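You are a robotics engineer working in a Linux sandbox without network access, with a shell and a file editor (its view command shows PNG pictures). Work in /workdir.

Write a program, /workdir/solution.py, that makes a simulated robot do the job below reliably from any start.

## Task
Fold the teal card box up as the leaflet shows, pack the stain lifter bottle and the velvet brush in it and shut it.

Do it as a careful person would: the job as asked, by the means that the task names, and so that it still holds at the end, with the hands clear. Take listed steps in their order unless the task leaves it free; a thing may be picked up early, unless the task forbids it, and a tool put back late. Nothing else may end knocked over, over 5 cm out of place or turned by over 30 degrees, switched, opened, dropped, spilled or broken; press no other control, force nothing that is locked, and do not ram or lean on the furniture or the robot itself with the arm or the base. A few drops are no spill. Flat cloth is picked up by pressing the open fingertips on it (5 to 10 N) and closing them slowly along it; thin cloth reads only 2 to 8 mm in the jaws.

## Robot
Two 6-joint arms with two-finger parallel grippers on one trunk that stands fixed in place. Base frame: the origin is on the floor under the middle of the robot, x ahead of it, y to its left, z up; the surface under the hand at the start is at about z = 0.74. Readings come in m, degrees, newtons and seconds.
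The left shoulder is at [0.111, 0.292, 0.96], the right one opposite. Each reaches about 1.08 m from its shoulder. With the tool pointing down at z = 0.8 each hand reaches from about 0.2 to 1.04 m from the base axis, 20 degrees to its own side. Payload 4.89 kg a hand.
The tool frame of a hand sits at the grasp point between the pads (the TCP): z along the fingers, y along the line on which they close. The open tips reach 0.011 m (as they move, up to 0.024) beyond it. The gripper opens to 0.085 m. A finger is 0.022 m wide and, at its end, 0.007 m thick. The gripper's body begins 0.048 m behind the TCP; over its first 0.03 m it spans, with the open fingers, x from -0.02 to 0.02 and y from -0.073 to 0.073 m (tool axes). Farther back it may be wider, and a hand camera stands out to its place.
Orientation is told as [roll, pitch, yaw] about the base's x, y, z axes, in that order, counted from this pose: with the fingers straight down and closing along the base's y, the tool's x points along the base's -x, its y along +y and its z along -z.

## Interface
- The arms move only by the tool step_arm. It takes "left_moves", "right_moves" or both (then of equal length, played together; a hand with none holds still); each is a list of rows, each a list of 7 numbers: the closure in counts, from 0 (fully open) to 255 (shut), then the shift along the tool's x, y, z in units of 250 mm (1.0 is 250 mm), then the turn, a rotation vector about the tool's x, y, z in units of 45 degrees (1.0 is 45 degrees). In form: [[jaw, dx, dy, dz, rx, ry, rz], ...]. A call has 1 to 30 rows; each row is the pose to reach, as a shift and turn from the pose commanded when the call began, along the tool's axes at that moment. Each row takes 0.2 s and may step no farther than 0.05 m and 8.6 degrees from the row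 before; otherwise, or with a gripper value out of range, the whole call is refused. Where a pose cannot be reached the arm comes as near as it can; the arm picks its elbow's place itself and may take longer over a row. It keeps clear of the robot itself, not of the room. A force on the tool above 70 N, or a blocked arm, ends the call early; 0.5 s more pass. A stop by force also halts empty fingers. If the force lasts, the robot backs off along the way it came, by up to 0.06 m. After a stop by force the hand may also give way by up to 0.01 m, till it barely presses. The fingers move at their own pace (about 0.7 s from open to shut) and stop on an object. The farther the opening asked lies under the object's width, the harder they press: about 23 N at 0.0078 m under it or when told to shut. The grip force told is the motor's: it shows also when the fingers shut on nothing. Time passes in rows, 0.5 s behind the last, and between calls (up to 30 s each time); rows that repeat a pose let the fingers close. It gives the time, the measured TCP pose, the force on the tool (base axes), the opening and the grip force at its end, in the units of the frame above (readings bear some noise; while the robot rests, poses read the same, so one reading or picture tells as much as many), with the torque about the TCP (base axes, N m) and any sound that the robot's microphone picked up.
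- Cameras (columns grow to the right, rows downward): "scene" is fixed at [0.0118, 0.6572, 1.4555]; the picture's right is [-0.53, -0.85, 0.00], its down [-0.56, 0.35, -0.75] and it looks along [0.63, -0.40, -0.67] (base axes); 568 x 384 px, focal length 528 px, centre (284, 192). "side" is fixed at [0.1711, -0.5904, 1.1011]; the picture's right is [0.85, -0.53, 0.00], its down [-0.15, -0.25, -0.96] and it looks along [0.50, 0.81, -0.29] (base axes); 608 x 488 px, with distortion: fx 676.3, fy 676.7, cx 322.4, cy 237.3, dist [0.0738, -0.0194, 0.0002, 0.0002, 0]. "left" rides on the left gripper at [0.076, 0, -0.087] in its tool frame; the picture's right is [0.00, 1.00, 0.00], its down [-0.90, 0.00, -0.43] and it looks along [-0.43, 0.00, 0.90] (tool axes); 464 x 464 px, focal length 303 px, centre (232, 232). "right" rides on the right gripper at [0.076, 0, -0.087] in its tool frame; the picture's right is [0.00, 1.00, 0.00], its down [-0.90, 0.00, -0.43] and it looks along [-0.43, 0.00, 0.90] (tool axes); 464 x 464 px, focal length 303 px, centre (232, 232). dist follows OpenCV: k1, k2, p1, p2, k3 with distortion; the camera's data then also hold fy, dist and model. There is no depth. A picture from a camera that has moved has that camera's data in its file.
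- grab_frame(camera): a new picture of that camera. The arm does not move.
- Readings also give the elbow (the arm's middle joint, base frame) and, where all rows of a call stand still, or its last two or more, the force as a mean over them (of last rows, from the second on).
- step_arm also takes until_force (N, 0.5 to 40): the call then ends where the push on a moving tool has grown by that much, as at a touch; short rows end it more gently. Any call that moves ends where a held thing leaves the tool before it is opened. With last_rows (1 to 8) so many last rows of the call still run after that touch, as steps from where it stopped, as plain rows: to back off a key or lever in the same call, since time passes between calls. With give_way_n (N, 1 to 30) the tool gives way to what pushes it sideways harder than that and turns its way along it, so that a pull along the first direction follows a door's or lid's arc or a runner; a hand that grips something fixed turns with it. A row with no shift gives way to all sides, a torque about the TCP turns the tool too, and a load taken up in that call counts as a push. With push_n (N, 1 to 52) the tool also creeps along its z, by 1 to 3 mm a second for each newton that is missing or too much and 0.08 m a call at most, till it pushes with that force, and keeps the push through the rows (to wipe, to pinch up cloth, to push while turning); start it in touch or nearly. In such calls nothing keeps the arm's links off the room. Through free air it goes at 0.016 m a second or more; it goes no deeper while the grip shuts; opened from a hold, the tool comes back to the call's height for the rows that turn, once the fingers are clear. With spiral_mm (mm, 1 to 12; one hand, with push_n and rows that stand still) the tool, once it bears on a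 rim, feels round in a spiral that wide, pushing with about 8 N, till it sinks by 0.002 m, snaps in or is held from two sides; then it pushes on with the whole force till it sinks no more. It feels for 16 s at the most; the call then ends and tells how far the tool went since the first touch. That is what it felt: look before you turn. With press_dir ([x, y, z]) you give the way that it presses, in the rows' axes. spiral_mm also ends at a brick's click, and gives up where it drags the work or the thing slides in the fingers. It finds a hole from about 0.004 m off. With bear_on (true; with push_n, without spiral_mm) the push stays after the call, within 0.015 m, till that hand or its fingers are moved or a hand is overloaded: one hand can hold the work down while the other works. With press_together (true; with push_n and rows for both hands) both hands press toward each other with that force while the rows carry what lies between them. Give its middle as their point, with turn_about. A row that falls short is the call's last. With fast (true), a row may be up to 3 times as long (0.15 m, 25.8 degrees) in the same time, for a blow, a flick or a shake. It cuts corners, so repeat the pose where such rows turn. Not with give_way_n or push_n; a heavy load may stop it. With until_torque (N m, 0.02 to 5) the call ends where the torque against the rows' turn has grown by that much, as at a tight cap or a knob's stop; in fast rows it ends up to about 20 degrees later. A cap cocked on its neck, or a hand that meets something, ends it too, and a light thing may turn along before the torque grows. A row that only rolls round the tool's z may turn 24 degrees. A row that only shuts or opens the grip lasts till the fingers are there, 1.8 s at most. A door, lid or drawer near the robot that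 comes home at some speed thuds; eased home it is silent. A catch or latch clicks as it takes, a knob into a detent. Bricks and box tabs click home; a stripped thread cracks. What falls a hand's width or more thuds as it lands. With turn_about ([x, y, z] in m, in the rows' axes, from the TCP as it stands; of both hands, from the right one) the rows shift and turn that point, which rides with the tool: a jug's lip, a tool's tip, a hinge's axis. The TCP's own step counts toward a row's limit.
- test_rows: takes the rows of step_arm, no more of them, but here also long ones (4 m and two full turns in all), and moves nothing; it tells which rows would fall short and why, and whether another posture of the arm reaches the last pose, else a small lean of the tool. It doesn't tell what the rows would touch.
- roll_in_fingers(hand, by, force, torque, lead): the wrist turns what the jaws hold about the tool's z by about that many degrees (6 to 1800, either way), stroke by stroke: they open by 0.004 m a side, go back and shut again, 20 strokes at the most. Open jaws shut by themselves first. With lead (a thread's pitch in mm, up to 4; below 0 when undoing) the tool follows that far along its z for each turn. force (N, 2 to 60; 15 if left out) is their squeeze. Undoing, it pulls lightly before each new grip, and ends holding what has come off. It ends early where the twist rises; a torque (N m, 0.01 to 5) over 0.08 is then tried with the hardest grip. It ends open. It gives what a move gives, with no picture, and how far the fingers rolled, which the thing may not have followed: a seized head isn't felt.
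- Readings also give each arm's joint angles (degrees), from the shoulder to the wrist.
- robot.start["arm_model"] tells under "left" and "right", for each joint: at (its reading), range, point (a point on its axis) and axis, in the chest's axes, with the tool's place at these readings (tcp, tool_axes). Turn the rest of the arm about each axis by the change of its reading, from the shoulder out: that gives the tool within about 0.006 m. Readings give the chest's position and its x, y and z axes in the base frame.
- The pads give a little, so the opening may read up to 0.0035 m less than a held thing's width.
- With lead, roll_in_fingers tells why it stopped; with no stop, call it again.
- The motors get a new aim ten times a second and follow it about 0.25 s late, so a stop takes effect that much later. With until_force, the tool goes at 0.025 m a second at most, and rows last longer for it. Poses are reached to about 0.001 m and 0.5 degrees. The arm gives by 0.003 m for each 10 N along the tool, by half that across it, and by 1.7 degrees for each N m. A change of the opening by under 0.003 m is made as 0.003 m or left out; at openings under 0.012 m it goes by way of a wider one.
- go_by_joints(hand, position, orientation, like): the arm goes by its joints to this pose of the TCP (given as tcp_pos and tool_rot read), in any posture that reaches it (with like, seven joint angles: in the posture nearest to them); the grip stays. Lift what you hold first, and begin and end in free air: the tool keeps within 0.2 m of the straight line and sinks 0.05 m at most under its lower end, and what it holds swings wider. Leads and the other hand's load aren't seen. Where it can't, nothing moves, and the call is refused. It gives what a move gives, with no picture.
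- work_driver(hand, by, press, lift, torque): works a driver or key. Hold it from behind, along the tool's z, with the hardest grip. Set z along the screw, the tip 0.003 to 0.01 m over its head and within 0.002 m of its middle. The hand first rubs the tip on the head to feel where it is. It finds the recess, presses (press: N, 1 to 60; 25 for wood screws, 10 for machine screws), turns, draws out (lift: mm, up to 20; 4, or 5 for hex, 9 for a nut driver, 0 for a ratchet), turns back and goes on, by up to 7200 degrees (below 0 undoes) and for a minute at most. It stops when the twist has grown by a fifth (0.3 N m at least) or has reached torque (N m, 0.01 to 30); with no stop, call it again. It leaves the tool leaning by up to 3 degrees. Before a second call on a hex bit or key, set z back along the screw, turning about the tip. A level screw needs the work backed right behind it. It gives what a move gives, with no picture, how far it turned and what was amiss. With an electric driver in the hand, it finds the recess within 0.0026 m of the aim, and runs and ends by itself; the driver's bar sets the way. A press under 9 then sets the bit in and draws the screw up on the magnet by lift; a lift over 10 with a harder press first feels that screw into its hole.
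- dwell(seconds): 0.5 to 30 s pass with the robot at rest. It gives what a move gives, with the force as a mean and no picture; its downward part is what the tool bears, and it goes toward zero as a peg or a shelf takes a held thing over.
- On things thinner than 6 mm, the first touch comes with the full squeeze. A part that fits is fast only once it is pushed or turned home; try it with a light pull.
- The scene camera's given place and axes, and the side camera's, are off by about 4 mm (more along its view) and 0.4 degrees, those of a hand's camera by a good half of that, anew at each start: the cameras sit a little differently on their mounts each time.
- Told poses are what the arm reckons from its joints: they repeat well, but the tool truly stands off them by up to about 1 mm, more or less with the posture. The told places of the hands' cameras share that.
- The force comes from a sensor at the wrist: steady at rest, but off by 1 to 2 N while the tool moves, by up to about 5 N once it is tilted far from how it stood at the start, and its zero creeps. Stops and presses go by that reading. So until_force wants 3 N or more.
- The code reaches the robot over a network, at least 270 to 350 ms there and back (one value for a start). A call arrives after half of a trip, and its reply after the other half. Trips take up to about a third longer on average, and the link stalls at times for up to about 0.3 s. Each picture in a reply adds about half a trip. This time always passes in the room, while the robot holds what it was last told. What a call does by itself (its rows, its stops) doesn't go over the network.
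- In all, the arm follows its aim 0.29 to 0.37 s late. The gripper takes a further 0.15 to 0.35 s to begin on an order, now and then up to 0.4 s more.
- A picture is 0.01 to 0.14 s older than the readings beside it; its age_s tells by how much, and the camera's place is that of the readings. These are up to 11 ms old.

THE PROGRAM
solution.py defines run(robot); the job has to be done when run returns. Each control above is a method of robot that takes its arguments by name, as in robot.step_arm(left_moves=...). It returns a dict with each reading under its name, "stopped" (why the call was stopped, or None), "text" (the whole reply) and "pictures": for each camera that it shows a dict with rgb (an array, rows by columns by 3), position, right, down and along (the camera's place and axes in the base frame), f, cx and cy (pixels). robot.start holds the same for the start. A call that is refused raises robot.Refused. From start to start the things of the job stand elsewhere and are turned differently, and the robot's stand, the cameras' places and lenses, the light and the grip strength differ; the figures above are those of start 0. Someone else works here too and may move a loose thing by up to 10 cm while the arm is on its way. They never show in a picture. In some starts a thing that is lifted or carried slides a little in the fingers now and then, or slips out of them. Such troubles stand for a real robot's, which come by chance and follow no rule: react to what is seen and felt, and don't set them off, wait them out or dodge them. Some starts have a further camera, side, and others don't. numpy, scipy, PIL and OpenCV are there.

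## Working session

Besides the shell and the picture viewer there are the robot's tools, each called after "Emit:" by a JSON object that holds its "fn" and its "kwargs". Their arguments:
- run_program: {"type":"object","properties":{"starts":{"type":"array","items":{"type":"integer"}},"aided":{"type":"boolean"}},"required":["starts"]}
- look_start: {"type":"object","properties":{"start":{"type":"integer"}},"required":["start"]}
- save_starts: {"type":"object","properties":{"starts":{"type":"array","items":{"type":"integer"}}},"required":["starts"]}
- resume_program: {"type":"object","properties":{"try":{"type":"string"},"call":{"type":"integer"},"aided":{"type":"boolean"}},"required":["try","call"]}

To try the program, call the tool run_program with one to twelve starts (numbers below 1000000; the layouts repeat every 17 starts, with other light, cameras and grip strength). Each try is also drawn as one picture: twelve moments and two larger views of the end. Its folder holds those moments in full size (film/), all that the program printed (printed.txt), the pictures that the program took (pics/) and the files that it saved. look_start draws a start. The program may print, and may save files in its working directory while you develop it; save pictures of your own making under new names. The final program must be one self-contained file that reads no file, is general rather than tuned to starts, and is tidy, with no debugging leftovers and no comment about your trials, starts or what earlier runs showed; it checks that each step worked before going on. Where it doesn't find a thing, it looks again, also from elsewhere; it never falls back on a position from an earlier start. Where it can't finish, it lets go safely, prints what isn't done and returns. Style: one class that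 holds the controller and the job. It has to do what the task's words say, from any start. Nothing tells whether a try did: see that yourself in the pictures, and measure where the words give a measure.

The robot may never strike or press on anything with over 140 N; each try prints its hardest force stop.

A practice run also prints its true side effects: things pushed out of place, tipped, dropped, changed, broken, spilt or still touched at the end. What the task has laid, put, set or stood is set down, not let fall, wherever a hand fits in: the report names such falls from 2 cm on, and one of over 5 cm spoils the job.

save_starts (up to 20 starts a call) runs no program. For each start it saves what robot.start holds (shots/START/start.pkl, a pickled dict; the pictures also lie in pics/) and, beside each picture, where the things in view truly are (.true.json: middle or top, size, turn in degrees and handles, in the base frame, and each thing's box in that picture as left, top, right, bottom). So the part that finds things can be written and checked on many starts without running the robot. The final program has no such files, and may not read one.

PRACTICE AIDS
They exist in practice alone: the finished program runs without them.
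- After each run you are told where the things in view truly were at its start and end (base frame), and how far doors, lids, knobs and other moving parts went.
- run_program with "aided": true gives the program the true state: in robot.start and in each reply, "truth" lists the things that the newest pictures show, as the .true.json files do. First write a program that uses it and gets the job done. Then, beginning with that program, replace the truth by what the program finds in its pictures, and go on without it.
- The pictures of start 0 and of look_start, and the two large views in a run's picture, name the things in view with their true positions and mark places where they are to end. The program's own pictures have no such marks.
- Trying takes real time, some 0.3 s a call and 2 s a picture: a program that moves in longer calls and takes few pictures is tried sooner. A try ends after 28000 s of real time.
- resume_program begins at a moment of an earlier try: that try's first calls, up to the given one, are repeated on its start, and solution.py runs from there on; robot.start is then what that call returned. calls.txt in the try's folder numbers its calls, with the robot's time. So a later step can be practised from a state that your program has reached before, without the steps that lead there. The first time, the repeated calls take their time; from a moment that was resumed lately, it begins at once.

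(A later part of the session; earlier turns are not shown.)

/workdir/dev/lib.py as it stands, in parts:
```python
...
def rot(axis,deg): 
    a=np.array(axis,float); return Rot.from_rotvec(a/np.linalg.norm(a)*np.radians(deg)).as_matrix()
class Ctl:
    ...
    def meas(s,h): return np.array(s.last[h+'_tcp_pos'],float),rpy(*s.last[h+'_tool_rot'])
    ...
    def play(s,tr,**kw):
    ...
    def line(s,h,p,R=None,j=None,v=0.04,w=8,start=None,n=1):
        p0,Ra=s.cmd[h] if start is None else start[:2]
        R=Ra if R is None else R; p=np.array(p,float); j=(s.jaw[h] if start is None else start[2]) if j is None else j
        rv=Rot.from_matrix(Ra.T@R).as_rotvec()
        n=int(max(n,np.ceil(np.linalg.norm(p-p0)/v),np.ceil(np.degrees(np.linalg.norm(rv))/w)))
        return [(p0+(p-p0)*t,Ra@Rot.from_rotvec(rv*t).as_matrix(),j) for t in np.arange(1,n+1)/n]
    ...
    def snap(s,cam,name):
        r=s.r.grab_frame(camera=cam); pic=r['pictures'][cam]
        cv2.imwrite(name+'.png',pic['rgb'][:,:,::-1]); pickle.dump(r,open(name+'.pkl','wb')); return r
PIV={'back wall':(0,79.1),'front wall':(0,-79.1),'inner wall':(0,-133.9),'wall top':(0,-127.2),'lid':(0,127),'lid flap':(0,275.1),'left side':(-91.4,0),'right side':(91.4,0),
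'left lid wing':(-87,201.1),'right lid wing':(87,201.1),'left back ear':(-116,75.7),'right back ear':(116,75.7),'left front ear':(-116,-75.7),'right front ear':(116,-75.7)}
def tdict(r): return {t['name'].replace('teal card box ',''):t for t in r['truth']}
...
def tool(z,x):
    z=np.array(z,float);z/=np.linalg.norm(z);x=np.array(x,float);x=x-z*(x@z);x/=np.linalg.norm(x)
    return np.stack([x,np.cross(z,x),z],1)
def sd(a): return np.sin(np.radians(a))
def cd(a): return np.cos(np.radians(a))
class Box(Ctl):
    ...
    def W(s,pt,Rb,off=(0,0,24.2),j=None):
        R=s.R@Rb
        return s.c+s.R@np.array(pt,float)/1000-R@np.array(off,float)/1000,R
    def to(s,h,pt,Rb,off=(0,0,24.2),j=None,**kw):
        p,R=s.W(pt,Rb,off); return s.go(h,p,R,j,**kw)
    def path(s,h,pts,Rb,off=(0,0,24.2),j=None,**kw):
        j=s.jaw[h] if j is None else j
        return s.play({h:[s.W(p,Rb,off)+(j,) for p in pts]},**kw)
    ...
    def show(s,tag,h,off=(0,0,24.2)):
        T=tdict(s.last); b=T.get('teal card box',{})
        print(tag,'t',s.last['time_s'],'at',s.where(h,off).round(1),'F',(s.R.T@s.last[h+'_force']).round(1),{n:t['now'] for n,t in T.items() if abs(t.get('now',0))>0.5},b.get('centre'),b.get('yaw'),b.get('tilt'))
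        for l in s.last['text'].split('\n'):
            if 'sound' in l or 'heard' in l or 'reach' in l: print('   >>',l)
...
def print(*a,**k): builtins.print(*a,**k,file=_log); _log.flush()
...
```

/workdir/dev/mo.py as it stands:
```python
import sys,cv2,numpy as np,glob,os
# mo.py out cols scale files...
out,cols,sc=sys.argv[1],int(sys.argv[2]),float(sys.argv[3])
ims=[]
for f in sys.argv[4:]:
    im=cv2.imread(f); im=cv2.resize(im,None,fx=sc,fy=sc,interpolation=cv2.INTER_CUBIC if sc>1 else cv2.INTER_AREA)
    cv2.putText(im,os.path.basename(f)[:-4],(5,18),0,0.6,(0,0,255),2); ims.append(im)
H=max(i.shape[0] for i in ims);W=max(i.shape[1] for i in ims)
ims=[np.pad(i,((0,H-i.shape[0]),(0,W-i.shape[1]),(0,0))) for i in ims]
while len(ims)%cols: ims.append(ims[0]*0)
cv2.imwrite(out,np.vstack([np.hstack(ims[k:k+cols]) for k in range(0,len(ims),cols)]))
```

Emit:
{"fn": "resume_program", "kwargs": {"try": "005_start0", "call": 8, "aided": true}}

```text
start 0: the program ran to its end; ended at 65 s after 24 calls; force stops 0; side effects: care box is still touched; picture: runs/007_start0/film.png
truly, at the start (base frame, m): teal card box middle [0.65, 0.086, 0.741], turned 17.0 degrees; stain lifter bottle middle [0.695, 0.559, 0.75], turned 1.0 degrees; teal card box inside top [0.65, 0.088, 0.743], turned 17.0 degrees; velvet brush middle [0.54, -0.133, 0.751], turned -81.0 degrees; teal card box lid flap middle [0.564, 0.368, 0.741], turned to 0.0 degrees (shut 90.0, open 0.0); teal card box left front ear middle [0.571, -0.048, 0.741], turned to -0.0 degrees (shut 90.0, open 0.0); teal card box right lid wing middle [0.691, 0.312, 0.741], turned to 0.0 degrees (shut 90.0, open 0.0); teal card box lid middle [0.591, 0.278, 0.741], turned to 0.0 degrees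 (shut 90.0, open 0.0); scrap tray middle [0.535, 0.715, 0.755], turned -90.0 degrees; teal card box inner wall middle [0.696, -0.065, 0.741], turned to 0.0 degrees (shut 90.0, open 0.0); teal card box wall top middle [0.689, -0.039, 0.741], turned to -0.0 degrees (shut 90.0, open 0.0); teal card box left side middle [0.54, 0.052, 0.741], turned to 0.0 degrees (shut 90.0, open 0.0); teal card box front wall middle [0.681, -0.013, 0.741], turned to -0.0 degrees (shut 90.0, open 0.0); screw button middle [0.655, 0.857, 0.935], turned -90.0 degrees; teal card box left lid wing middle [0.49, 0.25, 0.741], turned to 0.0 degrees (shut 90.0, open 0.0); teal card box right back ear middle [0.731, 0.218, 0.741], turned to 0.0 degrees (shut 90.0, open 0.0)
truly, at the end (base frame, m): teal card box middle [0.654, 0.087, 0.741], turned 18.0 degrees; stain lifter bottle middle [0.695, 0.559, 0.75], turned 1.0 degrees; teal card box inside top [0.653, 0.088, 0.743], turned 18.0 degrees; velvet brush middle [0.54, -0.133, 0.751], turned -81.0 degrees; teal card box left side middle [0.543, 0.052, 0.741], turned to 0.1 degrees (shut 90.0, open 0.0); teal card box back wall middle [0.623, 0.185, 0.742], turned to 0.2 degrees (shut 90.0, open 0.0); teal card box left front ear middle [0.575, -0.048, 0.742], turned to -0.0 degrees (shut 90.0, open 0.0); teal card box right side middle [0.764, 0.122, 0.742], turned to 0.1 degrees (shut 90.0, open 0.0); teal card box left back ear middle [0.513, 0.15, 0.742], turned to 0.1 degrees (shut 90.0, open 0.0); teal card box right back ear middle [0.733, 0.219, 0.742], turned to 0.1 degrees (shut 90.0, open 0.0); teal card box front wall middle [0.685, -0.012, 0.742], turned to 0.1 degrees (shut 90.0, open 0.0); teal card box lid middle [0.593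, 0.279, 0.742], turned to -0.2 degrees (shut 90.0, open 0.0); teal card box wall top middle [0.693, -0.038, 0.742], turned to 0.0 degrees (shut 90.0, open 0.0); teal card box left lid wing middle [0.492, 0.25, 0.742], turned to -0.0 degrees (shut 90.0, open 0.0); teal card box right lid wing middle [0.693, 0.313, 0.742], turned to -0.0 degrees (shut 90.0, open 0.0); teal card box right front ear middle [0.795, 0.021, 0.742], turned to -0.0 degrees (shut 90.0, open 0.0)
truly, parts that move: teal card box lid flap turns from 90 (shut) to 0 (open) degrees: 0 at the start, 0 to 0 on the way, 0 at the end; teal card box left front ear turns from 90 (shut) to 0 (open) degrees: -0 at the start, -0 to -0 on the way, -0 at the end; teal card box right lid wing turns from 90 (shut) to 0 (open) degrees: 0 at the start, 0 to 0 on the way, -0 at the end; teal card box lid turns from 90 (shut) to 0 (open) degrees: 0 at the start, -0.2 to 0 on the way, -0.2 at the end; teal card box inner wall turns from 90 (shut) to 0 (open) degrees: 0 at the start, 0 to 0 on the way, 0 at the end; teal card box wall top turns from 90 (shut) to 0 (open) degrees: -0 at the start, -0 to -0 on the way, 0 at the end; teal card box left side turns from 90 (shut) to 0 (open) degrees: 0 at the start, 0 to 10.8 on the way, 0.1 at the end; teal card box front wall turns from 90 (shut) to 0 (open) degrees: -0 at the start, -0 to 0.1 on the way, 0.1 at the end
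```

```bash
cd /workdir; cat $(dev/L)/log.txt
```

```text
box [0.6506 0.0857 0.74  ] 17.042838917676043
up t 14.4 at [-140.8  -30.3   -0.1] F [0.4 0.4 0. ] {} [0.651, 0.086, 0.741] 17.0 0
[0.2642 0.4524 0.12  ] [-4.427  1.629 24.9  ]
in t 21.2 at [-138.3  -30.7   -0.1] F [-8.4 -2.2  3.2] {} [0.652, 0.086, 0.741] 17.0 0
time_s: 21.2
left_tcp_pos: [0.6377, 0.1308, 0.7638]
left_tool_rot: [-30.9, -0.3, 16.9]
left_force: [-1.5, 1.1, 24.1]
left_mean force: [-2.61, 0.87, 24.3]
left_still pressing with: 25
left_torque: [-0.21, 0.0, -0.03]
left_finger_gap: 0.0
left_gripper_force: 18.3
left_joint angles: [3.8, 38.4, 0.0, 112.6, 163.2, 61.4, 23.7]
left_elbow: [0.3229, 0.395, 1.293]
right_tcp_pos: [0.5169, 0.0128, 0.7642]
right_tool_rot: [-0.4, 0.3, 16.9]
right_force: [-7.4, -4.6, 3.2]
right_mean force: [-5.86, -3.28, 2.55]
right_torque: [-0.1, 0.08, -0.01]
right_finger_gap: 0.0
right_gripper_force: 13.2
right_joint angles: [31.3, 37.1, 0.0, 101.1, 137.8, 90.3, 14.4]
right_elbow: [0.2749, -0.2808, 1.299]
right joints allow a turn about the tool's z of: [160.0, -190.0]
chest position: [-0.0006, -0.0002, 0.96]
chest axes: [[1.0, 0.0, 0.0008], [0.0, 1.0, 0.0002], [-0.0008, -0.0002, 1.0]]
[-8.327  -2.1541  3.23  ] [-1.0089  1.5539 24.19  ]
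arc 3 t 27.5 at [-137.9  -30.4    1.5] F [-6.7 -0.  -0.2] {'left side': 1.8} [0.652, 0.086, 0.741] 17.0 0
       [-6.371  -0.3794 -0.47  ] [-0.1984  1.2636 24.09  ]
arc 6 t 34.0 at [-137.4  -30.9    2.8] F [-8.3 -1.1 -0.8] {'left side': 3.4} [0.653, 0.086, 0.741] 17.0 0
       [-7.9594 -1.3986 -0.8   ] [ 0.9091  2.4198 24.03  ]
arc 9 t 40.5 at [-136.7  -30.8    5.3] F [-7.7 -1.6 -2. ] {'left side': 6.4} [0.653, 0.087, 0.741] 17.0 0
       [-7.7426 -1.3396 -1.84  ] [ 1.4666  2.2594 23.95  ]
arc 12 t 46.9 at [-136.2  -31.     7.6] F [-7.3 -1.3 -2.3] {'left side': 8.8} [0.653, 0.087, 0.741] 17.0 0
       [-7.467  -1.2253 -2.4   ] [ 1.9138  2.0805 23.89  ]
arc 15 t 53.4 at [-135.6  -31.1    8.9] F [-9.7 -3.3 -1.6] {'left side': 10.7} [0.653, 0.087, 0.741] 17.0 0
       [-8.928  -2.5451 -1.72  ] [ 2.8212  1.9696 23.72  ]
arc 20 t 59.7 at [-130.2  -30.3   15.4] F [-0.2  0.4  0. ] {} [0.654, 0.087, 0.741] 18.0 0
       [-0.2565  0.6644 -0.08  ] [ 2.8295  1.7579 23.95  ]
```

```bash
cd /workdir; cat > dev/e3.py <<'E'
def run(robot):
    c=Box(robot); c.jaw={'left':255,'right':255}
    c.last=robot.step_arm(left_moves=[[255,0,0,0,0,0,0]]*5,push_n=45,press_dir=c.pd('left',[0,0,-1]),bear_on=True)
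    RF=tool([0,0,-1],[-1,0,0]); of=(-11,0,24.2)
    c.to('right',[-141,-30,-0.5],RF,of); c.show('up','right',of); print(c.mean('right'),c.mean('left'))
    p,R=c.cmd['right']
    c.play({'right':[(p,R,255)]*5},push_n=16,press_dir=c.pd('right',[1,0,0])); c.show('in','right',of)
    prev=0
    for th in (5,10,15,20,25,30,35,40,45):
        p,R=c.cmd['right']
        d=lambda t:np.array([48*(1-cd(t)),0,48*sd(t)])/1000
        c.play({'right':[(p+c.R@(d(t)-d(prev)),R,255) for t in np.linspace(prev,th,4)[1:]]},push_n=16,press_dir=c.pd('right',[cd(th),0,-sd(th)]))
        prev=th
        c.show(f'arc {th}','right',of); F=c.mean('right'); a=tdict(c.last)['left side']['now']; print('      ',F,c.R.T@c.last['left_force'],'Ft',-(F[0]*sd(a)+F[2]*cd(a)))
        if th==10: c.snap('right','r10'); c.snap('side','s10')
        if a<th/4 and th>5: return
    def arc(th,r=36): return [-89.4-r*cd(th)-1.5*sd(th),-30,1.5+r*sd(th)-1.5*cd(th)]
    c.cmd['right']=c.meas('right')
    c.to('right',[-140,-30,30],RF,of); c.show('off','right',of)
    c.to('right',[-142,-30,5],RF,of); c.show('off','right',of)
    for top in (60,90,110,130,150):
        c.path('right',[arc(t) for t in np.linspace(15,top,12)],RF,of); c.show(f'fold {top}','right',of); print('      ',c.mean('right'))
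        c.path('right',[arc(t) for t in np.linspace(top,15,12)],RF,of); c.show(f'back','right',of)
        print('      ',c.mean('right')); c.show('3s','right',of)
    c.last=robot.dwell(seconds=20); c.show('20s','right',of)
E
cat dev/lib.py dev/e3.py > solution.py
```

```text
(no output)
```

Emit:
{"fn": "resume_program", "kwargs": {"try": "005_start0", "call": 8, "aided": true}}

```text
start 0: the program ran to its end; ended at 143 s after 48 calls; force stops 0; side effects: care box is still touched; picture: runs/008_start0/film.png
truly, at the start (base frame, m): teal card box middle [0.65, 0.086, 0.741], turned 17.0 degrees; stain lifter bottle middle [0.695, 0.559, 0.75], turned 1.0 degrees; teal card box inside top [0.65, 0.088, 0.743], turned 17.0 degrees; velvet brush middle [0.54, -0.133, 0.751], turned -81.0 degrees; teal card box lid flap middle [0.564, 0.368, 0.741], turned to 0.0 degrees (shut 90.0, open 0.0); teal card box left front ear middle [0.571, -0.048, 0.741], turned to -0.0 degrees (shut 90.0, open 0.0); teal card box right lid wing middle [0.691, 0.312, 0.741], turned to 0.0 degrees (shut 90.0, open 0.0); teal card box lid middle [0.591, 0.278, 0.741], turned to 0.0 degrees (shut 90.0, open 0.0); scrap tray middle [0.535, 0.715, 0.755], turned -90.0 degrees; teal card box inner wall middle [0.696, -0.065, 0.741], turned to 0.0 degrees (shut 90.0, open 0.0); teal card box wall top middle [0.689, -0.039, 0.741], turned to -0.0 degrees (shut 90.0, open 0.0); teal card box left side middle [0.54, 0.052, 0.741], turned to 0.0 degrees (shut 90.0, open 0.0); teal card box front wall middle [0.681, -0.013, 0.741], turned to -0.0 degrees (shut 90.0, open 0.0); screw button middle [0.655, 0.857, 0.935], turned -90.0 degrees; teal card box left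 lid wing middle [0.49, 0.25, 0.741], turned to 0.0 degrees (shut 90.0, open 0.0); teal card box right back ear middle [0.731, 0.218, 0.741], turned to 0.0 degrees (shut 90.0, open 0.0)
truly, at the end (base frame, m): teal card box middle [0.656, 0.087, 0.741], turned 18.0 degrees; stain lifter bottle middle [0.695, 0.559, 0.75], turned 1.0 degrees; teal card box inside top [0.656, 0.089, 0.743], turned 18.0 degrees; velvet brush middle [0.54, -0.133, 0.751], turned -81.0 degrees; teal card box left side middle [0.566, 0.058, 0.765], turned to 82.5 degrees (shut 90.0, open 0.0); teal card box back wall middle [0.624, 0.186, 0.741], turned to 0.3 degrees (shut 90.0, open 0.0); teal card box left front ear middle [0.595, -0.043, 0.765], turned to -8.6 degrees (shut 90.0, open 0.0); teal card box left back ear middle [0.531, 0.154, 0.765], turned to -8.6 degrees (shut 90.0, open 0.0); teal card box right side middle [0.766, 0.123, 0.742], turned to 0.2 degrees (shut 90.0, open 0.0); teal card box right back ear middle [0.734, 0.221, 0.742], turned to 0.3 degrees (shut 90.0, open 0.0); teal card box front wall middle [0.688, -0.011, 0.742], turned to 0.1 degrees (shut 90.0, open 0.0); teal card box lid middle [0.594, 0.279, 0.742], turned to -0.3 degrees (shut 90.0, open 0.0); teal card box wall top middle [0.697, -0.037, 0.742], turned to -0.0 degrees (shut 90.0, open 0.0); teal card box left lid wing middle [0.493, 0.249, 0.742], turned to -0.0 degrees (shut 90.0, open 0.0); teal card box inner wall middle [0.705, -0.062, 0.742], turned to -0.0 degrees (shut 90.0, open 0.0); teal card box right front ear middle [0.799, 0.023, 0.742], turned to -0.0 degrees (shut 90.0, open 0.0)
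truly, parts that move: teal card box lid flap turns from 90 (shut) to 0 (open) degrees: 0 at the start, 0 to 0 on the way, 0 at the end; teal card box left front ear turns from 90 (shut) to 0 (open) degrees: -0 at the start, -24.1 to -0 on the way, -8.6 at the end; teal card box right lid wing turns from 90 (shut) to 0 (open) degrees: 0 at the start, 0 to 0 on the way, -0 at the end; teal card box lid turns from 90 (shut) to 0 (open) degrees: 0 at the start, -0.3 to 0 on the way, -0.3 at the end; teal card box inner wall turns from 90 (shut) to 0 (open) degrees: 0 at the start, 0 to 0 on the way, -0 at the end; teal card box wall top turns from 90 (shut) to 0 (open) degrees: -0 at the start, -0 to -0 on the way, -0 at the end; teal card box left side turns from 90 (shut) to 0 (open) degrees: 0 at the start, 0 to 145 on the way, 82.5 at the end; teal card box front wall turns from 90 (shut) to 0 (open) degrees: -0 at the start, -0 to 0.1 on the way, 0.1 at the end
```

```bash
cd /workdir; cat $(dev/L)/log.txt
```

```text
box [0.6506 0.0857 0.74  ] 17.042838917676043
up t 17.2 at [-140.8  -30.5   -0.3] F [-0.1 -0.2  1.2] {} [0.651, 0.086, 0.741] 17.0 0
[-0.0345 -0.0103  1.32  ] [-8.5406  2.4717 43.71  ]
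in t 24.1 at [-137.9  -30.7   -0.5] F [-13.6  -2.2   5.9] {} [0.652, 0.086, 0.741] 17.0 0
arc 5 t 25.7 at [-137.2  -30.9    1.4] F [-10.7  -1.5  -0.6] {'left side': 2.3} [0.653, 0.086, 0.741] 17.0 0
       [-11.305   -1.8374  -0.12  ] [-2.7971  3.1585 44.1   ] Ft 0.5735912876107543
arc 10 t 29.8 at [-136.1  -31.2    4.6] F [-15.4  -2.9  -0.9] {'left side': 6.4} [0.653, 0.087, 0.741] 17.0 0
       [-14.5208  -3.184   -1.11  ] [ 0.0928  2.691  43.3   ] Ft 2.771628279256447
arc 15 t 35.0 at [-134.5  -31.4    7.9] F [-15.6  -3.4  -0.8] {'left side': 10.1} [0.654, 0.087, 0.741] 18.0 0
       [-15.035  -3.633  -0.97 ] [ 2.4969  2.6861 43.    ] Ft 3.642664411262686
arc 20 t 38.9 at [-133.   -31.6   11.7] F [-18.3  -5.6  -0.2] {'left side': 14.7} [0.655, 0.087, 0.741] 18.0 0
       [-17.3101  -5.4249  -0.37  ] [ 4.5186  2.7985 42.3   ] Ft 4.779519778501789
arc 25 t 42.9 at [-130.9  -31.7   16.1] F [-18.4  -5.4   1.4] {'left side': 20.4} [0.656, 0.088, 0.741] 18.0 0
       [-17.8395  -5.3776   1.49  ] [ 4.6959  2.012  44.3   ] Ft 4.942046766266425
arc 30 t 46.9 at [-129.   -31.6   20.1] F [-17.7  -5.6   3. ] {'left side': 25.6} [0.656, 0.088, 0.741] 18.0 0
       [-17.5982  -5.5457   3.16  ] [ 5.5487  2.0644 44.4   ] Ft 4.874350282537608
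arc 35 t 50.9 at [-126.2  -31.7   24.8] F [-17.7  -5.8   5.7] {'left side': 32.1} [0.656, 0.088, 0.741] 18.0 0
       [-17.37    -5.8249   5.81  ] [ 5.7399  2.0058 44.1   ] Ft 4.432780892572681
arc 40 t 55.0 at [-122.7  -31.8   29.9] F [-17.3  -5.2   8.3] {'left side': 39.3} [0.656, 0.088, 0.741] 18.0 0
       [-16.9716  -5.0371   8.47  ] [ 6.4971  2.0874 43.7   ] Ft 4.324088071139713
arc 45 t 59.1 at [-119.2  -31.5   33.8] F [-13.8  -4.7   8. ] {'left side': 45.5} [0.657, 0.088, 0.741] 18.0 0
       [-13.6562  -4.6623   7.94  ] [ 6.4308  2.2124 43.9   ] Ft 4.281297825812454
off t 62.7 at [-135.9  -28.2   27.4] F [0.9 0.5 0.5] {'left side': 22.0} [0.657, 0.088, 0.741] 18.0 0
off t 63.9 at [-137.5  -28.2    3. ] F [0.  0.  1.1] {'left side': 22.0} [0.657, 0.088, 0.741] 18.0 0
fold 60 t 67.4 at [-106.   -27.9   30. ] F [-3.4  1.9 -0.1] {'left side': 65.3} [0.657, 0.088, 0.741] 18.0 0
       [-3.2164  1.9273 -0.08  ]
back t 73.2 at [-120.6  -28.4    7.8] F [-0.7  0.3  2.1] {'left side': 42.8} [0.657, 0.088, 0.741] 18.0 0
       [-0.7218  0.5455  1.68  ]
3s t 75.6 at [-120.6  -28.4    7.6] F [-0.8  0.4  1.8] {'left side': 42.7} [0.657, 0.088, 0.741] 18.0 0
fold 90 t 79.0 at [-87.9 -28.5  35.3] F [-3.2  1.8 -0.5] {'left side': 88.2} [0.657, 0.088, 0.741] 18.0 0
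       [-3.0889  1.6267 -0.53  ]
back t 84.7 at [-120.3  -28.3    7.1] F [0.6 0.  0.9] {'left side': 47.8} [0.657, 0.088, 0.741] 18.0 0
       [0.6804 0.3771 0.85  ]
3s t 87.2 at [-120.3  -28.4    7.1] F [0.6 0.5 0.9] {'left side': 47.8} [0.657, 0.088, 0.741] 18.0 0
fold 110 t 90.7 at [-75.5 -28.4  34.4] F [-4.6 -0.1  0.1] {'left side': 108.2} [0.657, 0.088, 0.741] 18.0 0
       [-4.3518  0.0999  0.4   ]
back t 96.4 at [-120.2  -28.6    7.1] F [0.7 0.4 0. ] {'left side': 59.6} [0.656, 0.088, 0.741] 18.0 0
       [0.6508 0.5536 0.21  ]
3s t 98.8 at [-120.3  -28.7    7.1] F [0.7 0.4 0. ] {'left side': 59.6} [0.656, 0.088, 0.741] 18.0 0
fold 130 t 102.2 at [-64.4 -28.4  29.6] F [-4.4  1.6  1.5] {'left side': 128.1} [0.656, 0.088, 0.741] 18.0 0
       [-4.1959  0.711   1.4   ]
back t 108.2 at [-120.5  -28.5    7.3] F [1.  0.4 0.6] {'left side': 72.1} [0.656, 0.088, 0.741] 18.0 0
       [0.8966 0.3318 0.74  ]
3s t 110.6 at [-120.7  -28.4    7.3] F [0.9 0.2 0.8] {'left side': 72.1} [0.656, 0.088, 0.741] 18.0 0
fold 150 t 114.1 at [-58.4 -28.   23.1] F [-13.4  -0.1   9.5] {'left side': 142.2, 'left front ear': -13.5, 'left back ear': -13.5} [0.656, 0.088, 0.741] 18.0 0
       [-10.873   -0.0871   7.57  ]
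back t 119.9 at [-120.6  -28.4    7.7] F [0.6 0.9 0.7] {'left side': 82.6, 'left front ear': -8.6, 'left back ear': -8.6} [0.656, 0.088, 0.741] 18.0 0
       [0.5512 0.877  0.74  ]
3s t 122.2 at [-120.7  -28.4    7.7] F [0.5 1.1 1. ] {'left side': 82.6, 'left front ear': -8.6, 'left back ear': -8.6} [0.656, 0.088, 0.741] 18.0 0
20s t 143.1 at [-120.7  -28.4    7.7] F [0.5 1.  0.8] {'left side': 82.5, 'left front ear': -8.6, 'left back ear': -8.6} [0.656, 0.087, 0.741] 18.0 0
```

```bash
cd /workdir; cat > dev/plan_view.py <<'E'
import pickle,numpy as np,cv2
ims=[]
for i in range(17):
    s=pickle.load(open(f'shots/{i}/start.pkl','rb'))
    pic=s['pictures']['scene']
    k=400
    ys,xs=np.meshgrid(np.arange(1.0,-0.35,-1/k),np.arange(1.1,0.35,-1/k))
    P=np.stack([xs,ys,0*xs+0.74],-1)-pic['position']
    d=P@pic['along'];u=pic['cx']+pic['f']*(P@pic['right'])/d;v=pic['cy']+pic['f']*(P@pic['down'])/d
    im=cv2.remap(pic['rgb'][:,:,::-1],(u-.5).astype('f4'),(v-.5).astype('f4'),cv2.INTER_LINEAR)
    for y in np.arange(-0.3,1.0,0.1):
        for x in np.arange(0.4,1.1,0.1): cv2.circle(im,(int((1-y)*k),int((1.1-x)*k)),2 if abs(y)<0.01 or abs(x-0.5)<0.01 else 1,(0,0,255),-1)
    cv2.putText(im,str(i),(5,25),0,1,(0,0,255),2)
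    ims.append(im[:300,:540])
ims.append(ims[0]*0)
cv2.imwrite('dev/a.png',np.vstack([np.hstack(ims[k:k+3]) for k in range(0,18,3)]))
E
python3 dev/plan_view.py
```

```text
(no output)
```

View /workdir/dev/a.png

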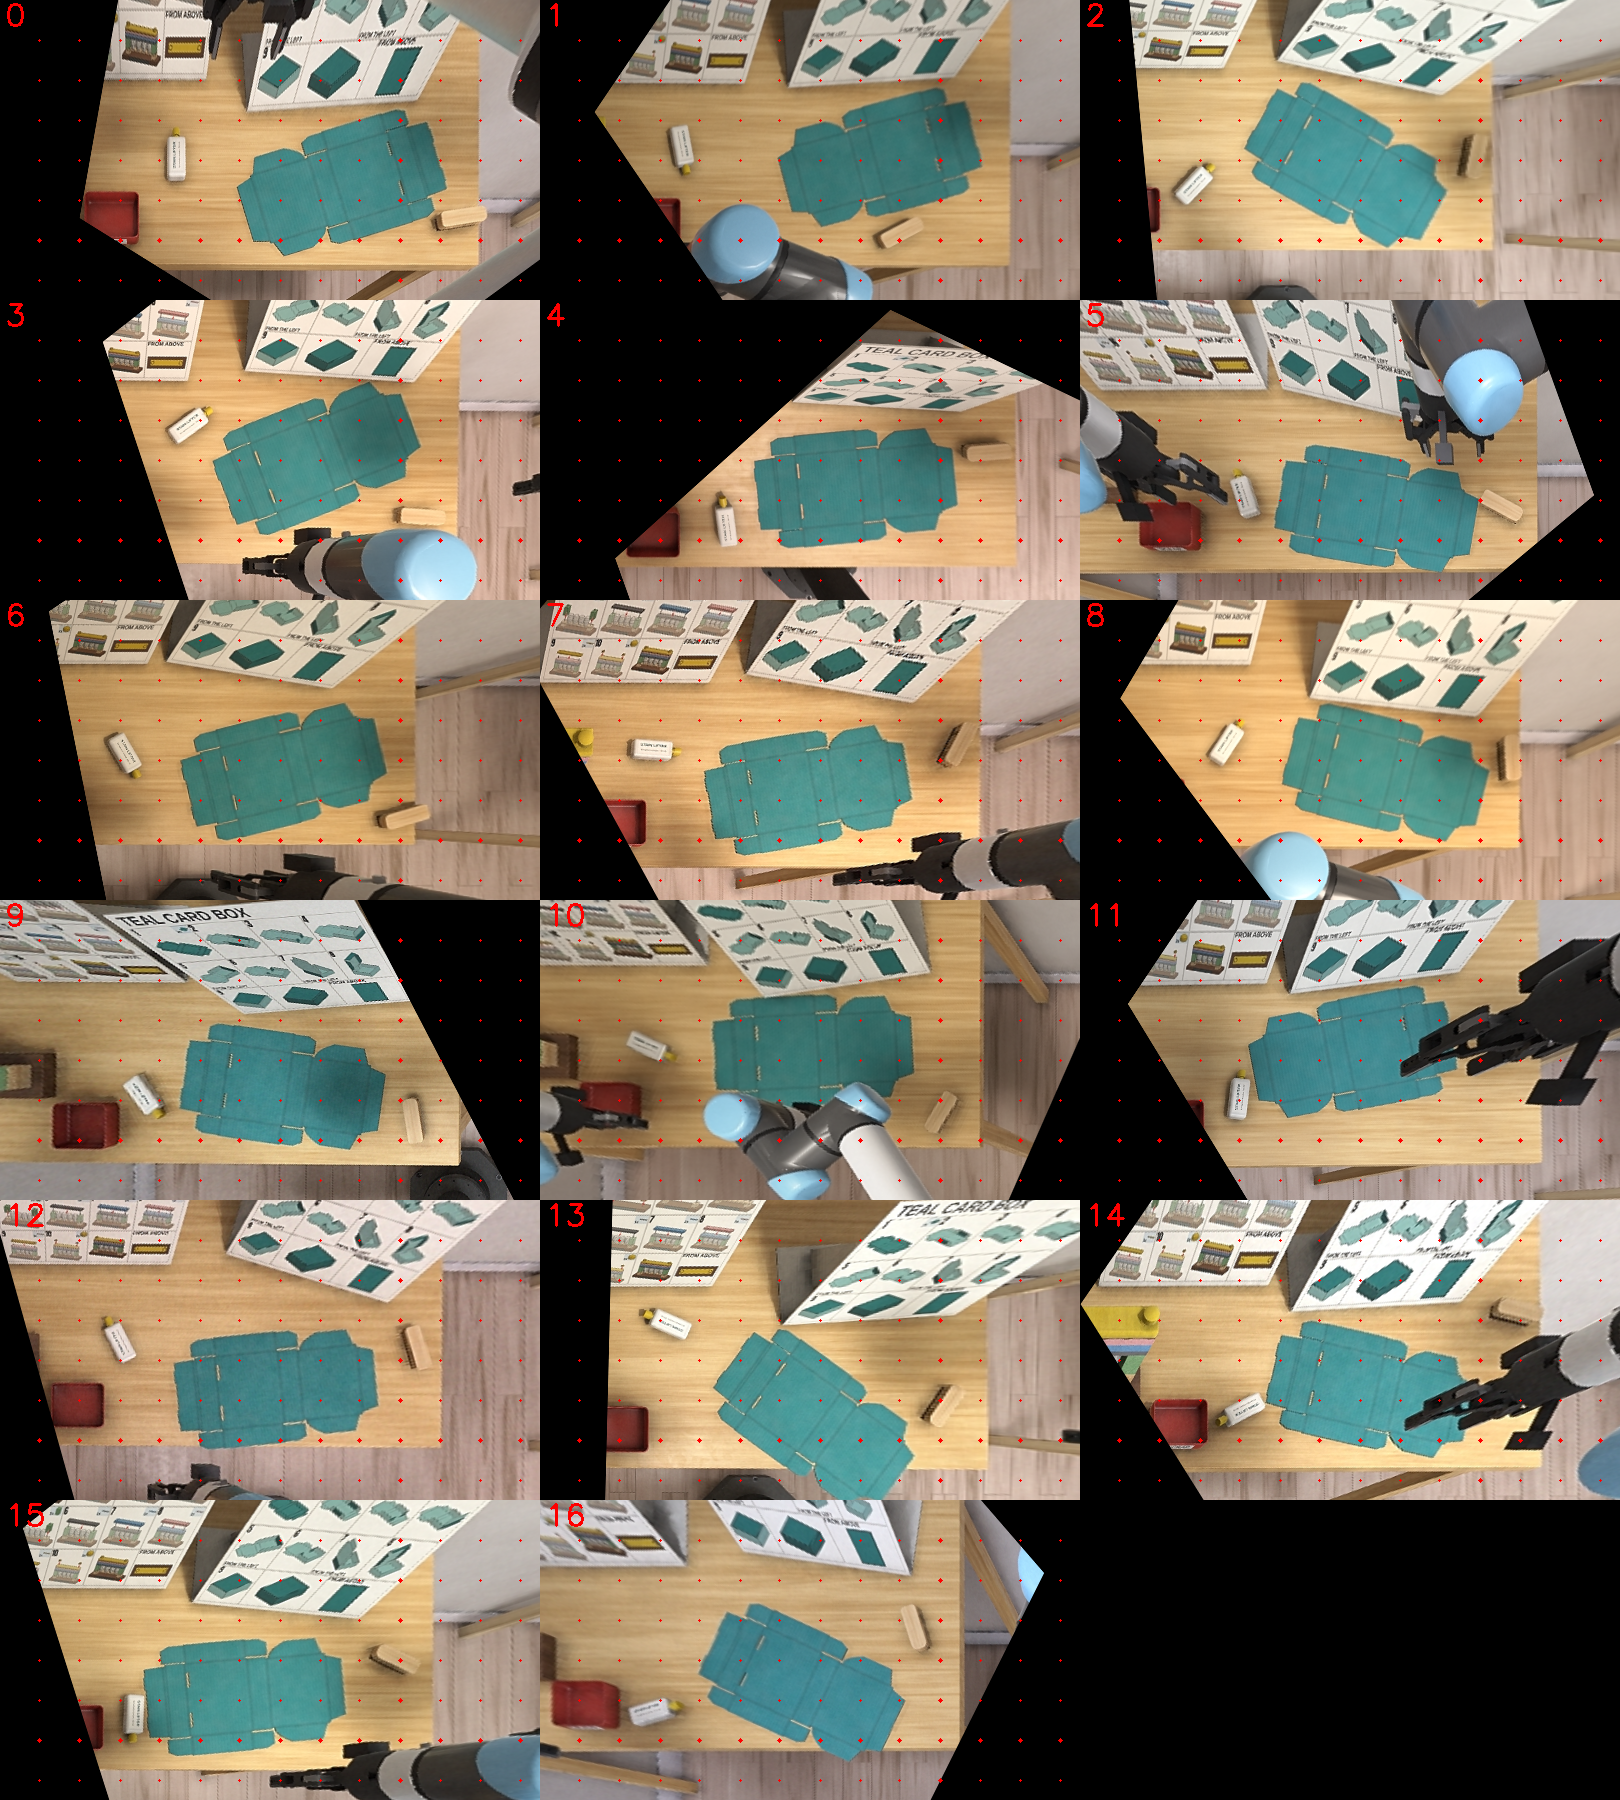

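```bash
cd /workdir; cat >> dev/lib.py <<'E'
def _retrue(s):
    T=tdict(s.last); A=[];B=[]
    for n in ('back wall','front wall','left side','right side'):
        if n in T: A.append(np.array(PIV[n])/1000);B.append(T[n]['pivot'][:2])
    if 'lid' in T and abs(T['lid']['pivot'][2]-0.7415)<0.0015: A.append((0,.127));B.append(T['lid']['pivot'][:2])
    if 'teal card box' in T: A.append((0,0));B.append(T['teal card box']['centre'][:2])
    A=np.array(A);B=np.array(B);a=A-A.mean(0);b=B-B.mean(0)
    th=np.arctan2((a[:,0]*b[:,1]-a[:,1]*b[:,0]).sum(),(a*b).sum())
    s.R=rot([0,0,1],np.degrees(th)); s.c=np.r_[B.mean(0)-s.R[:2,:2]@A.mean(0),0.74]
Box.retrue=_retrue
def _poly(s,h,pts,Rb,off,v=0.02,j=None):
    tr=[];st=s.cmd[h]+(s.jaw[h],)
    for p in pts:
        seg=s.line(h,*s.W(p,Rb,off),j,v=v,start=st); tr+=seg; st=seg[-1]
    return s.play({h:tr})
Box.poly=_poly
def _lift(s,h,hinge,out,L,Rb,of,top,push=10,r=38,back=True):
    hinge=np.array(hinge,float);out=np.array(out,float);Z=np.array([0,0,1.])
    P=lambda a,b:hinge+out*a+Z*b
    s.poly(h,[P(L+6,70),P(L+6,8),P(L+6,-0.5)],Rb,of,v=0.04)
    s.path(h,[P(L+6-k,-0.5) for k in np.linspace(0,6+push,5)[1:]],Rb,of); s.show('pushed',h,of)
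    s.path(h,[P((L-push)*cd(t),-0.5+(L-push)*sd(t)) for t in np.linspace(0,48,9)[1:]],Rb,of); s.show('lifted',h,of)
    arc=lambda t:P(r*cd(t)+1.5*sd(t),1.5+r*sd(t)-1.5*cd(t))
    s.path(h,[arc(t) for t in np.linspace(58,top,10)],Rb,of); s.show('over',h,of)
    if back:
        s.path(h,[arc(t) for t in np.linspace(top,55,5)[1:]]+[P(r*cd(55)+5,65)],Rb,of); s.show('free',h,of)
Box.lift=_lift
E
cat > dev/e4.py <<'E'
def run(robot):
    c=Box(robot)
    RH=tool([0,-sd(30),-cd(30)],[-1,0,0]); RF=tool([0,0,-1],[-1,0,0])
    oh=(0,7,24.2)
    c.play({'left':c.line('left',*c.W([0,50,40],RH,oh),255),'right':c.line('right',*c.W([-160,-30,70],RF),255)})
    c.snap('side','s0')
    c.to('left',[0,50,6],RH,oh); c.to('left',[0,50,-12],RH,oh,n=4); c.show('hold','left',oh)
    c.retrue()
    c.lift('right',[-91.4,-10,0],[-1,0,0],48,RF,(-11,0,24.2),138)
    c.retrue()
    c.poly('right',[[-100,-50,70],[100,-50,70]],RF,(0,0,24.2),v=0.04)
    c.lift('right',[91.4,-10,0],[1,0,0],48,RF,(11,0,24.2),138)
    c.retrue(); c.show('hold','left',oh); c.snap('side','s1')
    for sg in (1,-1):
        of=(0,0,24.2)
        def E(a,r=42,d=14): return [sg*(94+r*-sd(a)+d*cd(a)),-75.7-r*cd(a)-d*sd(a),18]
        c.poly('right',[np.r_[E(-20)[:2],70],E(-20)],RF,of,v=0.04)
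        for a0,a1 in ((-20,45),(45,90),(90,125),(125,155)):
            c.path('right',[E(a) for a in np.linspace(a0,a1,6)[1:]],RF,of); c.show(f'ear {a1}','right',of)
        c.snap('side',f'e{sg}')
        c.path('right',[E(a) for a in np.linspace(155,60,8)[1:]],RF,of); c.poly('right',[np.r_[E(60)[:2],75]],RF,of); c.show('ear free','right',of)
        c.retrue()
    c.snap('side','s2');c.snap('scene','s3')
E
cat dev/lib.py dev/e4.py > solution.py
```

```text
(no output)
```

Emit:
{"fn": "run_program", "kwargs": {"starts": [0], "aided": true}}

```text
start 0: the program ran to its end; ended at 65 s after 34 calls; force stops 0; side effects: care box is still touched; picture: runs/009_start0/film.png
truly, at the start (base frame, m): teal card box middle [0.65, 0.086, 0.741], turned 17.0 degrees; stain lifter bottle middle [0.695, 0.559, 0.75], turned 1.0 degrees; teal card box inside top [0.65, 0.088, 0.743], turned 17.0 degrees; velvet brush middle [0.54, -0.133, 0.751], turned -81.0 degrees; teal card box lid flap middle [0.564, 0.368, 0.741], turned to 0.0 degrees (shut 90.0, open 0.0); teal card box left front ear middle [0.571, -0.048, 0.741], turned to -0.0 degrees (shut 90.0, open 0.0); teal card box right lid wing middle [0.691, 0.312, 0.741], turned to 0.0 degrees (shut 90.0, open 0.0); teal card box lid middle [0.591, 0.278, 0.741], turned to 0.0 degrees (shut 90.0, open 0.0); scrap tray middle [0.535, 0.715, 0.755], turned -90.0 degrees; teal card box inner wall middle [0.696, -0.065, 0.741], turned to 0.0 degrees (shut 90.0, open 0.0); teal card box wall top middle [0.689, -0.039, 0.741], turned to -0.0 degrees (shut 90.0, open 0.0); teal card box left side middle [0.54, 0.052, 0.741], turned to 0.0 degrees (shut 90.0, open 0.0); teal card box front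 wall middle [0.681, -0.013, 0.741], turned to -0.0 degrees (shut 90.0, open 0.0); screw button middle [0.655, 0.857, 0.935], turned -90.0 degrees; teal card box left lid wing middle [0.49, 0.25, 0.741], turned to 0.0 degrees (shut 90.0, open 0.0); teal card box right back ear middle [0.731, 0.218, 0.741], turned to 0.0 degrees (shut 90.0, open 0.0)
truly, at the end (base frame, m): teal card box middle [0.655, 0.087, 0.741], turned 18.0 degrees; stain lifter bottle middle [0.695, 0.559, 0.75], turned 1.0 degrees; teal card box inside top [0.655, 0.089, 0.743], turned 18.0 degrees; velvet brush middle [0.54, -0.133, 0.751], turned -81.0 degrees; teal card box back wall middle [0.623, 0.185, 0.742], turned to 0.2 degrees (shut 90.0, open 0.0); teal card box left back ear middle [0.526, 0.153, 0.763], turned to 0.1 degrees (shut 90.0, open 0.0); teal card box left side middle [0.558, 0.056, 0.763], turned to 63.9 degrees (shut 90.0, open 0.0); teal card box right back ear middle [0.733, 0.221, 0.742], turned to 0.1 degrees (shut 90.0, open 0.0); teal card box right side middle [0.765, 0.123, 0.742], turned to 0.1 degrees (shut 90.0, open 0.0); teal card box lid middle [0.593, 0.279, 0.742], turned to -0.2 degrees (shut 90.0, open 0.0); teal card box left front ear middle [0.591, -0.044, 0.763], turned to 0.0 degrees (shut 90.0, open 0.0); teal card box front wall middle [0.687, -0.011, 0.742], turned to -0.0 degrees (shut 90.0, open 0.0); teal card box left lid wing middle [0.492, 0.249, 0.742], turned to -0.0 degrees (shut 90.0, open 0.0); teal card box wall top middle [0.696, -0.037, 0.742], turned to -0.0 degrees (shut 90.0, open 0.0); teal card box right lid wing middle [0.692, 0.314, 0.742], turned to -0.0 degrees (shut 90.0, open 0.0); teal card box inner wall middle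 [0.704, -0.063, 0.742], turned to -0.0 degrees (shut 90.0, open 0.0)
truly, parts that move: teal card box lid flap turns from 90 (shut) to 0 (open) degrees: 0 at the start, 0 to 0 on the way, 0 at the end; teal card box left front ear turns from 90 (shut) to 0 (open) degrees: -0 at the start, -0 to -0 on the way, 0 at the end; teal card box right lid wing turns from 90 (shut) to 0 (open) degrees: 0 at the start, 0 to 0 on the way, -0 at the end; teal card box lid turns from 90 (shut) to 0 (open) degrees: 0 at the start, -0.2 to 0 on the way, -0.2 at the end; teal card box inner wall turns from 90 (shut) to 0 (open) degrees: 0 at the start, 0 to 0 on the way, -0 at the end; teal card box wall top turns from 90 (shut) to 0 (open) degrees: -0 at the start, -0 to -0 on the way, -0 at the end; teal card box left side turns from 90 (shut) to 0 (open) degrees: 0 at the start, 0 to 125.9 on the way, 63.9 at the end; teal card box front wall turns from 90 (shut) to 0 (open) degrees: -0 at the start, -0 to -0 on the way, -0 at the end
```

```bash
cd /workdir; d=$(dev/L); cat $d/log.txt; tail -1 $d/calls.txt;  python3 dev/mo.py dev/a.png 3 1 $d/s[123].png $d/e*1.png
```

```text
box [0.65   0.0858 0.74  ] 16.974615981688252
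hold t 6.8 at [ 0.2 50.1 -0.6] F [-5.6  2.9 25.4] {} [0.65, 0.086, 0.741] 17.0 0
pushed t 10.4 at [-135.4  -10.3   -0.6] F [-14.4  -3.2   3.4] {} [0.654, 0.087, 0.741] 18.0 0
lifted t 13.1 at [-123.2  -10.6   29.8] F [-17.   -3.3   7.5] {'left side': 38.6} [0.656, 0.088, 0.741] 18.0 0
over t 16.1 at [-58.   -9.4  40. ] F [10.5  0.4 19.3] {'left side': 125.9} [0.656, 0.088, 0.741] 18.0 0
free t 18.1 at [-118.5   -9.5   65.4] F [1.2 0.5 0.4] {'left side': 64.0} [0.656, 0.088, 0.741] 18.0 0
pushed t 24.4 at [122.9 -13.1  70.2] F [ 0.8  1.  -0.5] {'left side': 64.0} [0.656, 0.088, 0.741] 18.0 0
lifted t 27.1 at [110.5 -13.1  98.9] F [ 1.4  0.7 -0.3] {'left side': 64.0} [0.656, 0.088, 0.741] 18.0 0
over t 30.4 at [ 57.8 -13.   98.2] F [ 0.6 -0.1  0.5] {'left side': 64.0} [0.656, 0.088, 0.741] 18.0 0
free t 32.4 at [111.2 -13.5 135.4] F [0.3 0.3 0.3] {'left side': 64.0} [0.655, 0.087, 0.741] 18.0 0
hold t 32.4 at [-0.3 50.2 -0.6] F [ 4.   2.7 24.4] {'left side': 64.0} [0.655, 0.087, 0.741] 18.0 0
ear 45 t 37.0 at [  67.8 -118.6   88. ] F [-0.   0.2  0.7] {'left side': 64.0} [0.655, 0.087, 0.741] 18.0 0
ear 90 t 39.1 at [ 45.6 -93.1  88.3] F [ 0.5 -0.5 -0.1] {'left side': 64.0} [0.655, 0.087, 0.741] 18.0 0
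ear 125 t 41.1 at [ 45.3 -66.4  88.4] F [ 0.1 -0.3  0.8] {'left side': 64.0} [0.655, 0.087, 0.741] 18.0 0
ear 155 t 43.1 at [ 57.2 -47.5  88.6] F [ 0.1 -0.1  0.1] {'left side': 64.0} [0.655, 0.087, 0.741] 18.0 0
ear free t 48.0 at [  57.6 -112.3  145. ] F [ 0.4  0.5 -0.3] {'left side': 63.9} [0.655, 0.087, 0.741] 18.0 0
ear 45 t 52.5 at [ -80.7 -119.2   87.7] F [0.4 0.6 0.2] {'left side': 63.9} [0.655, 0.087, 0.741] 18.0 0
ear 90 t 54.6 at [-58.6 -93.   87.5] F [ 0.1 -0.1  0.2] {'left side': 63.9} [0.655, 0.087, 0.741] 18.0 0
ear 125 t 56.6 at [-58.2 -67.   87.9] F [0.7 0.1 0.4] {'left side': 63.9} [0.655, 0.087, 0.741] 18.0 0
ear 155 t 58.6 at [-70.  -47.5  87.3] F [ 1.3 -0.1 -0.2] {'left side': 63.9} [0.655, 0.087, 0.741] 18.0 0
ear free t 63.3 at [ -71.3 -112.8  144.5] F [0.3 0.9 0. ] {'left side': 63.9} [0.655, 0.087, 0.741] 18.0 0
34 64.2 s grab_frame
```

View /workdir/dev/a.png

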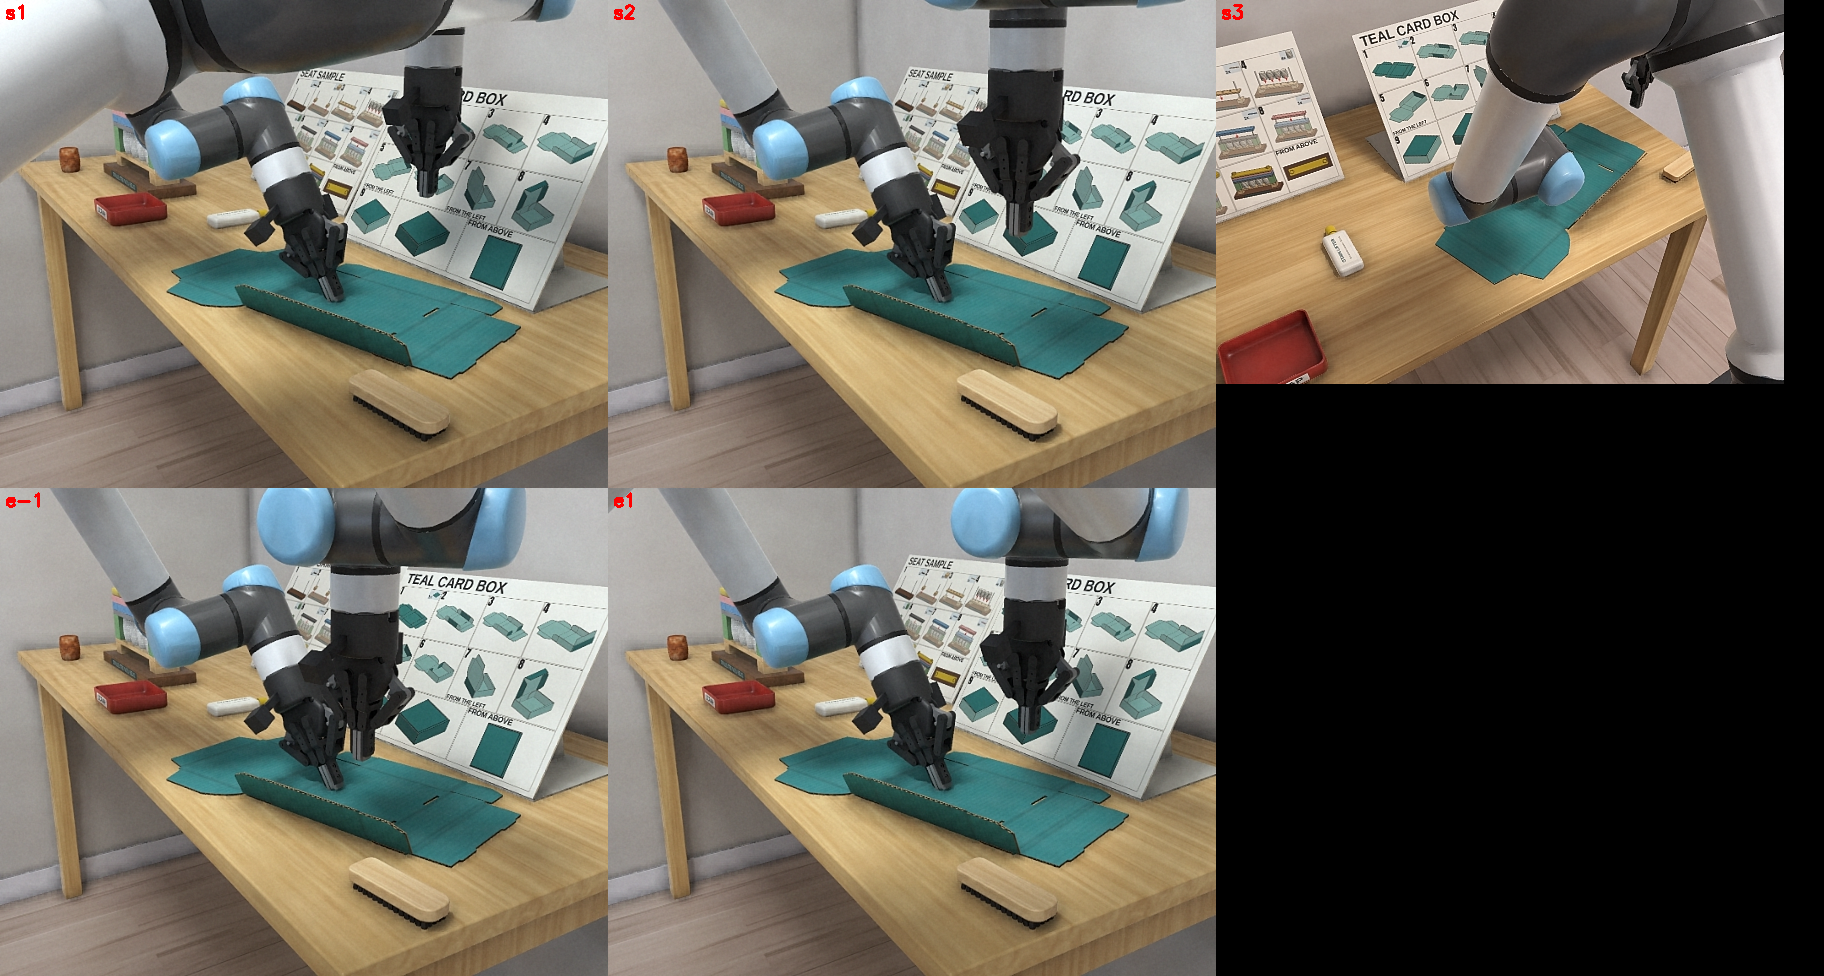

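```bash
cd /workdir; cat > dev/gm.py <<'E'
import pickle,numpy as np,cv2,sys
sys.path.insert(0,'dev')
from scipy.spatial.transform import Rotation as Rot
R0=np.diag([-1.,1.,-1.])
def rpy(r,p,y): return Rot.from_euler('xyz',[r,p,y],degrees=True).as_matrix()@R0
ims=[]
for k,ax in ((0,0),(1,0),(2,1),(4,1),(3,1)):
    d='runs/004_start0/'
    pic=pickle.load(open(d+f'g{k}.pkl','rb'))['pictures']['right']; r=pickle.load(open(d+f'gr{k}.pkl','rb'))
    p=np.array(r['left_tcp_pos']);R=rpy(*r['left_tool_rot']); s=2.0
    a,z=np.meshgrid(np.arange(-100,110,1/s),np.arange(-200,40,1/s))
    L=np.zeros(a.shape+(3,));L[...,ax]=a;L[...,2]=z
    P=L/1000@R.T+p-pic['position']
    dd=P@pic['along'];u=pic['cx']+pic['f']*(P@pic['right'])/dd;v=pic['cy']+pic['f']*(P@pic['down'])/dd
    im=cv2.remap(pic['rgb'][:,:,::-1],(u-.5).astype('f4'),(v-.5).astype('f4'),cv2.INTER_CUBIC)
    im=(255*(im/255.)**0.55).astype('u1')
    for x in range(-100,110,20):
        for zz in range(-200,40,20): cv2.circle(im,(int((x+100)*s),int((zz+200)*s)),2 if x==0 or zz==0 else 1,(0,0,255),-1)
    ims.append(im)
cv2.imwrite('dev/a.png',np.hstack(ims))
E
python3 dev/gm.py
```

```text
(no output)
```

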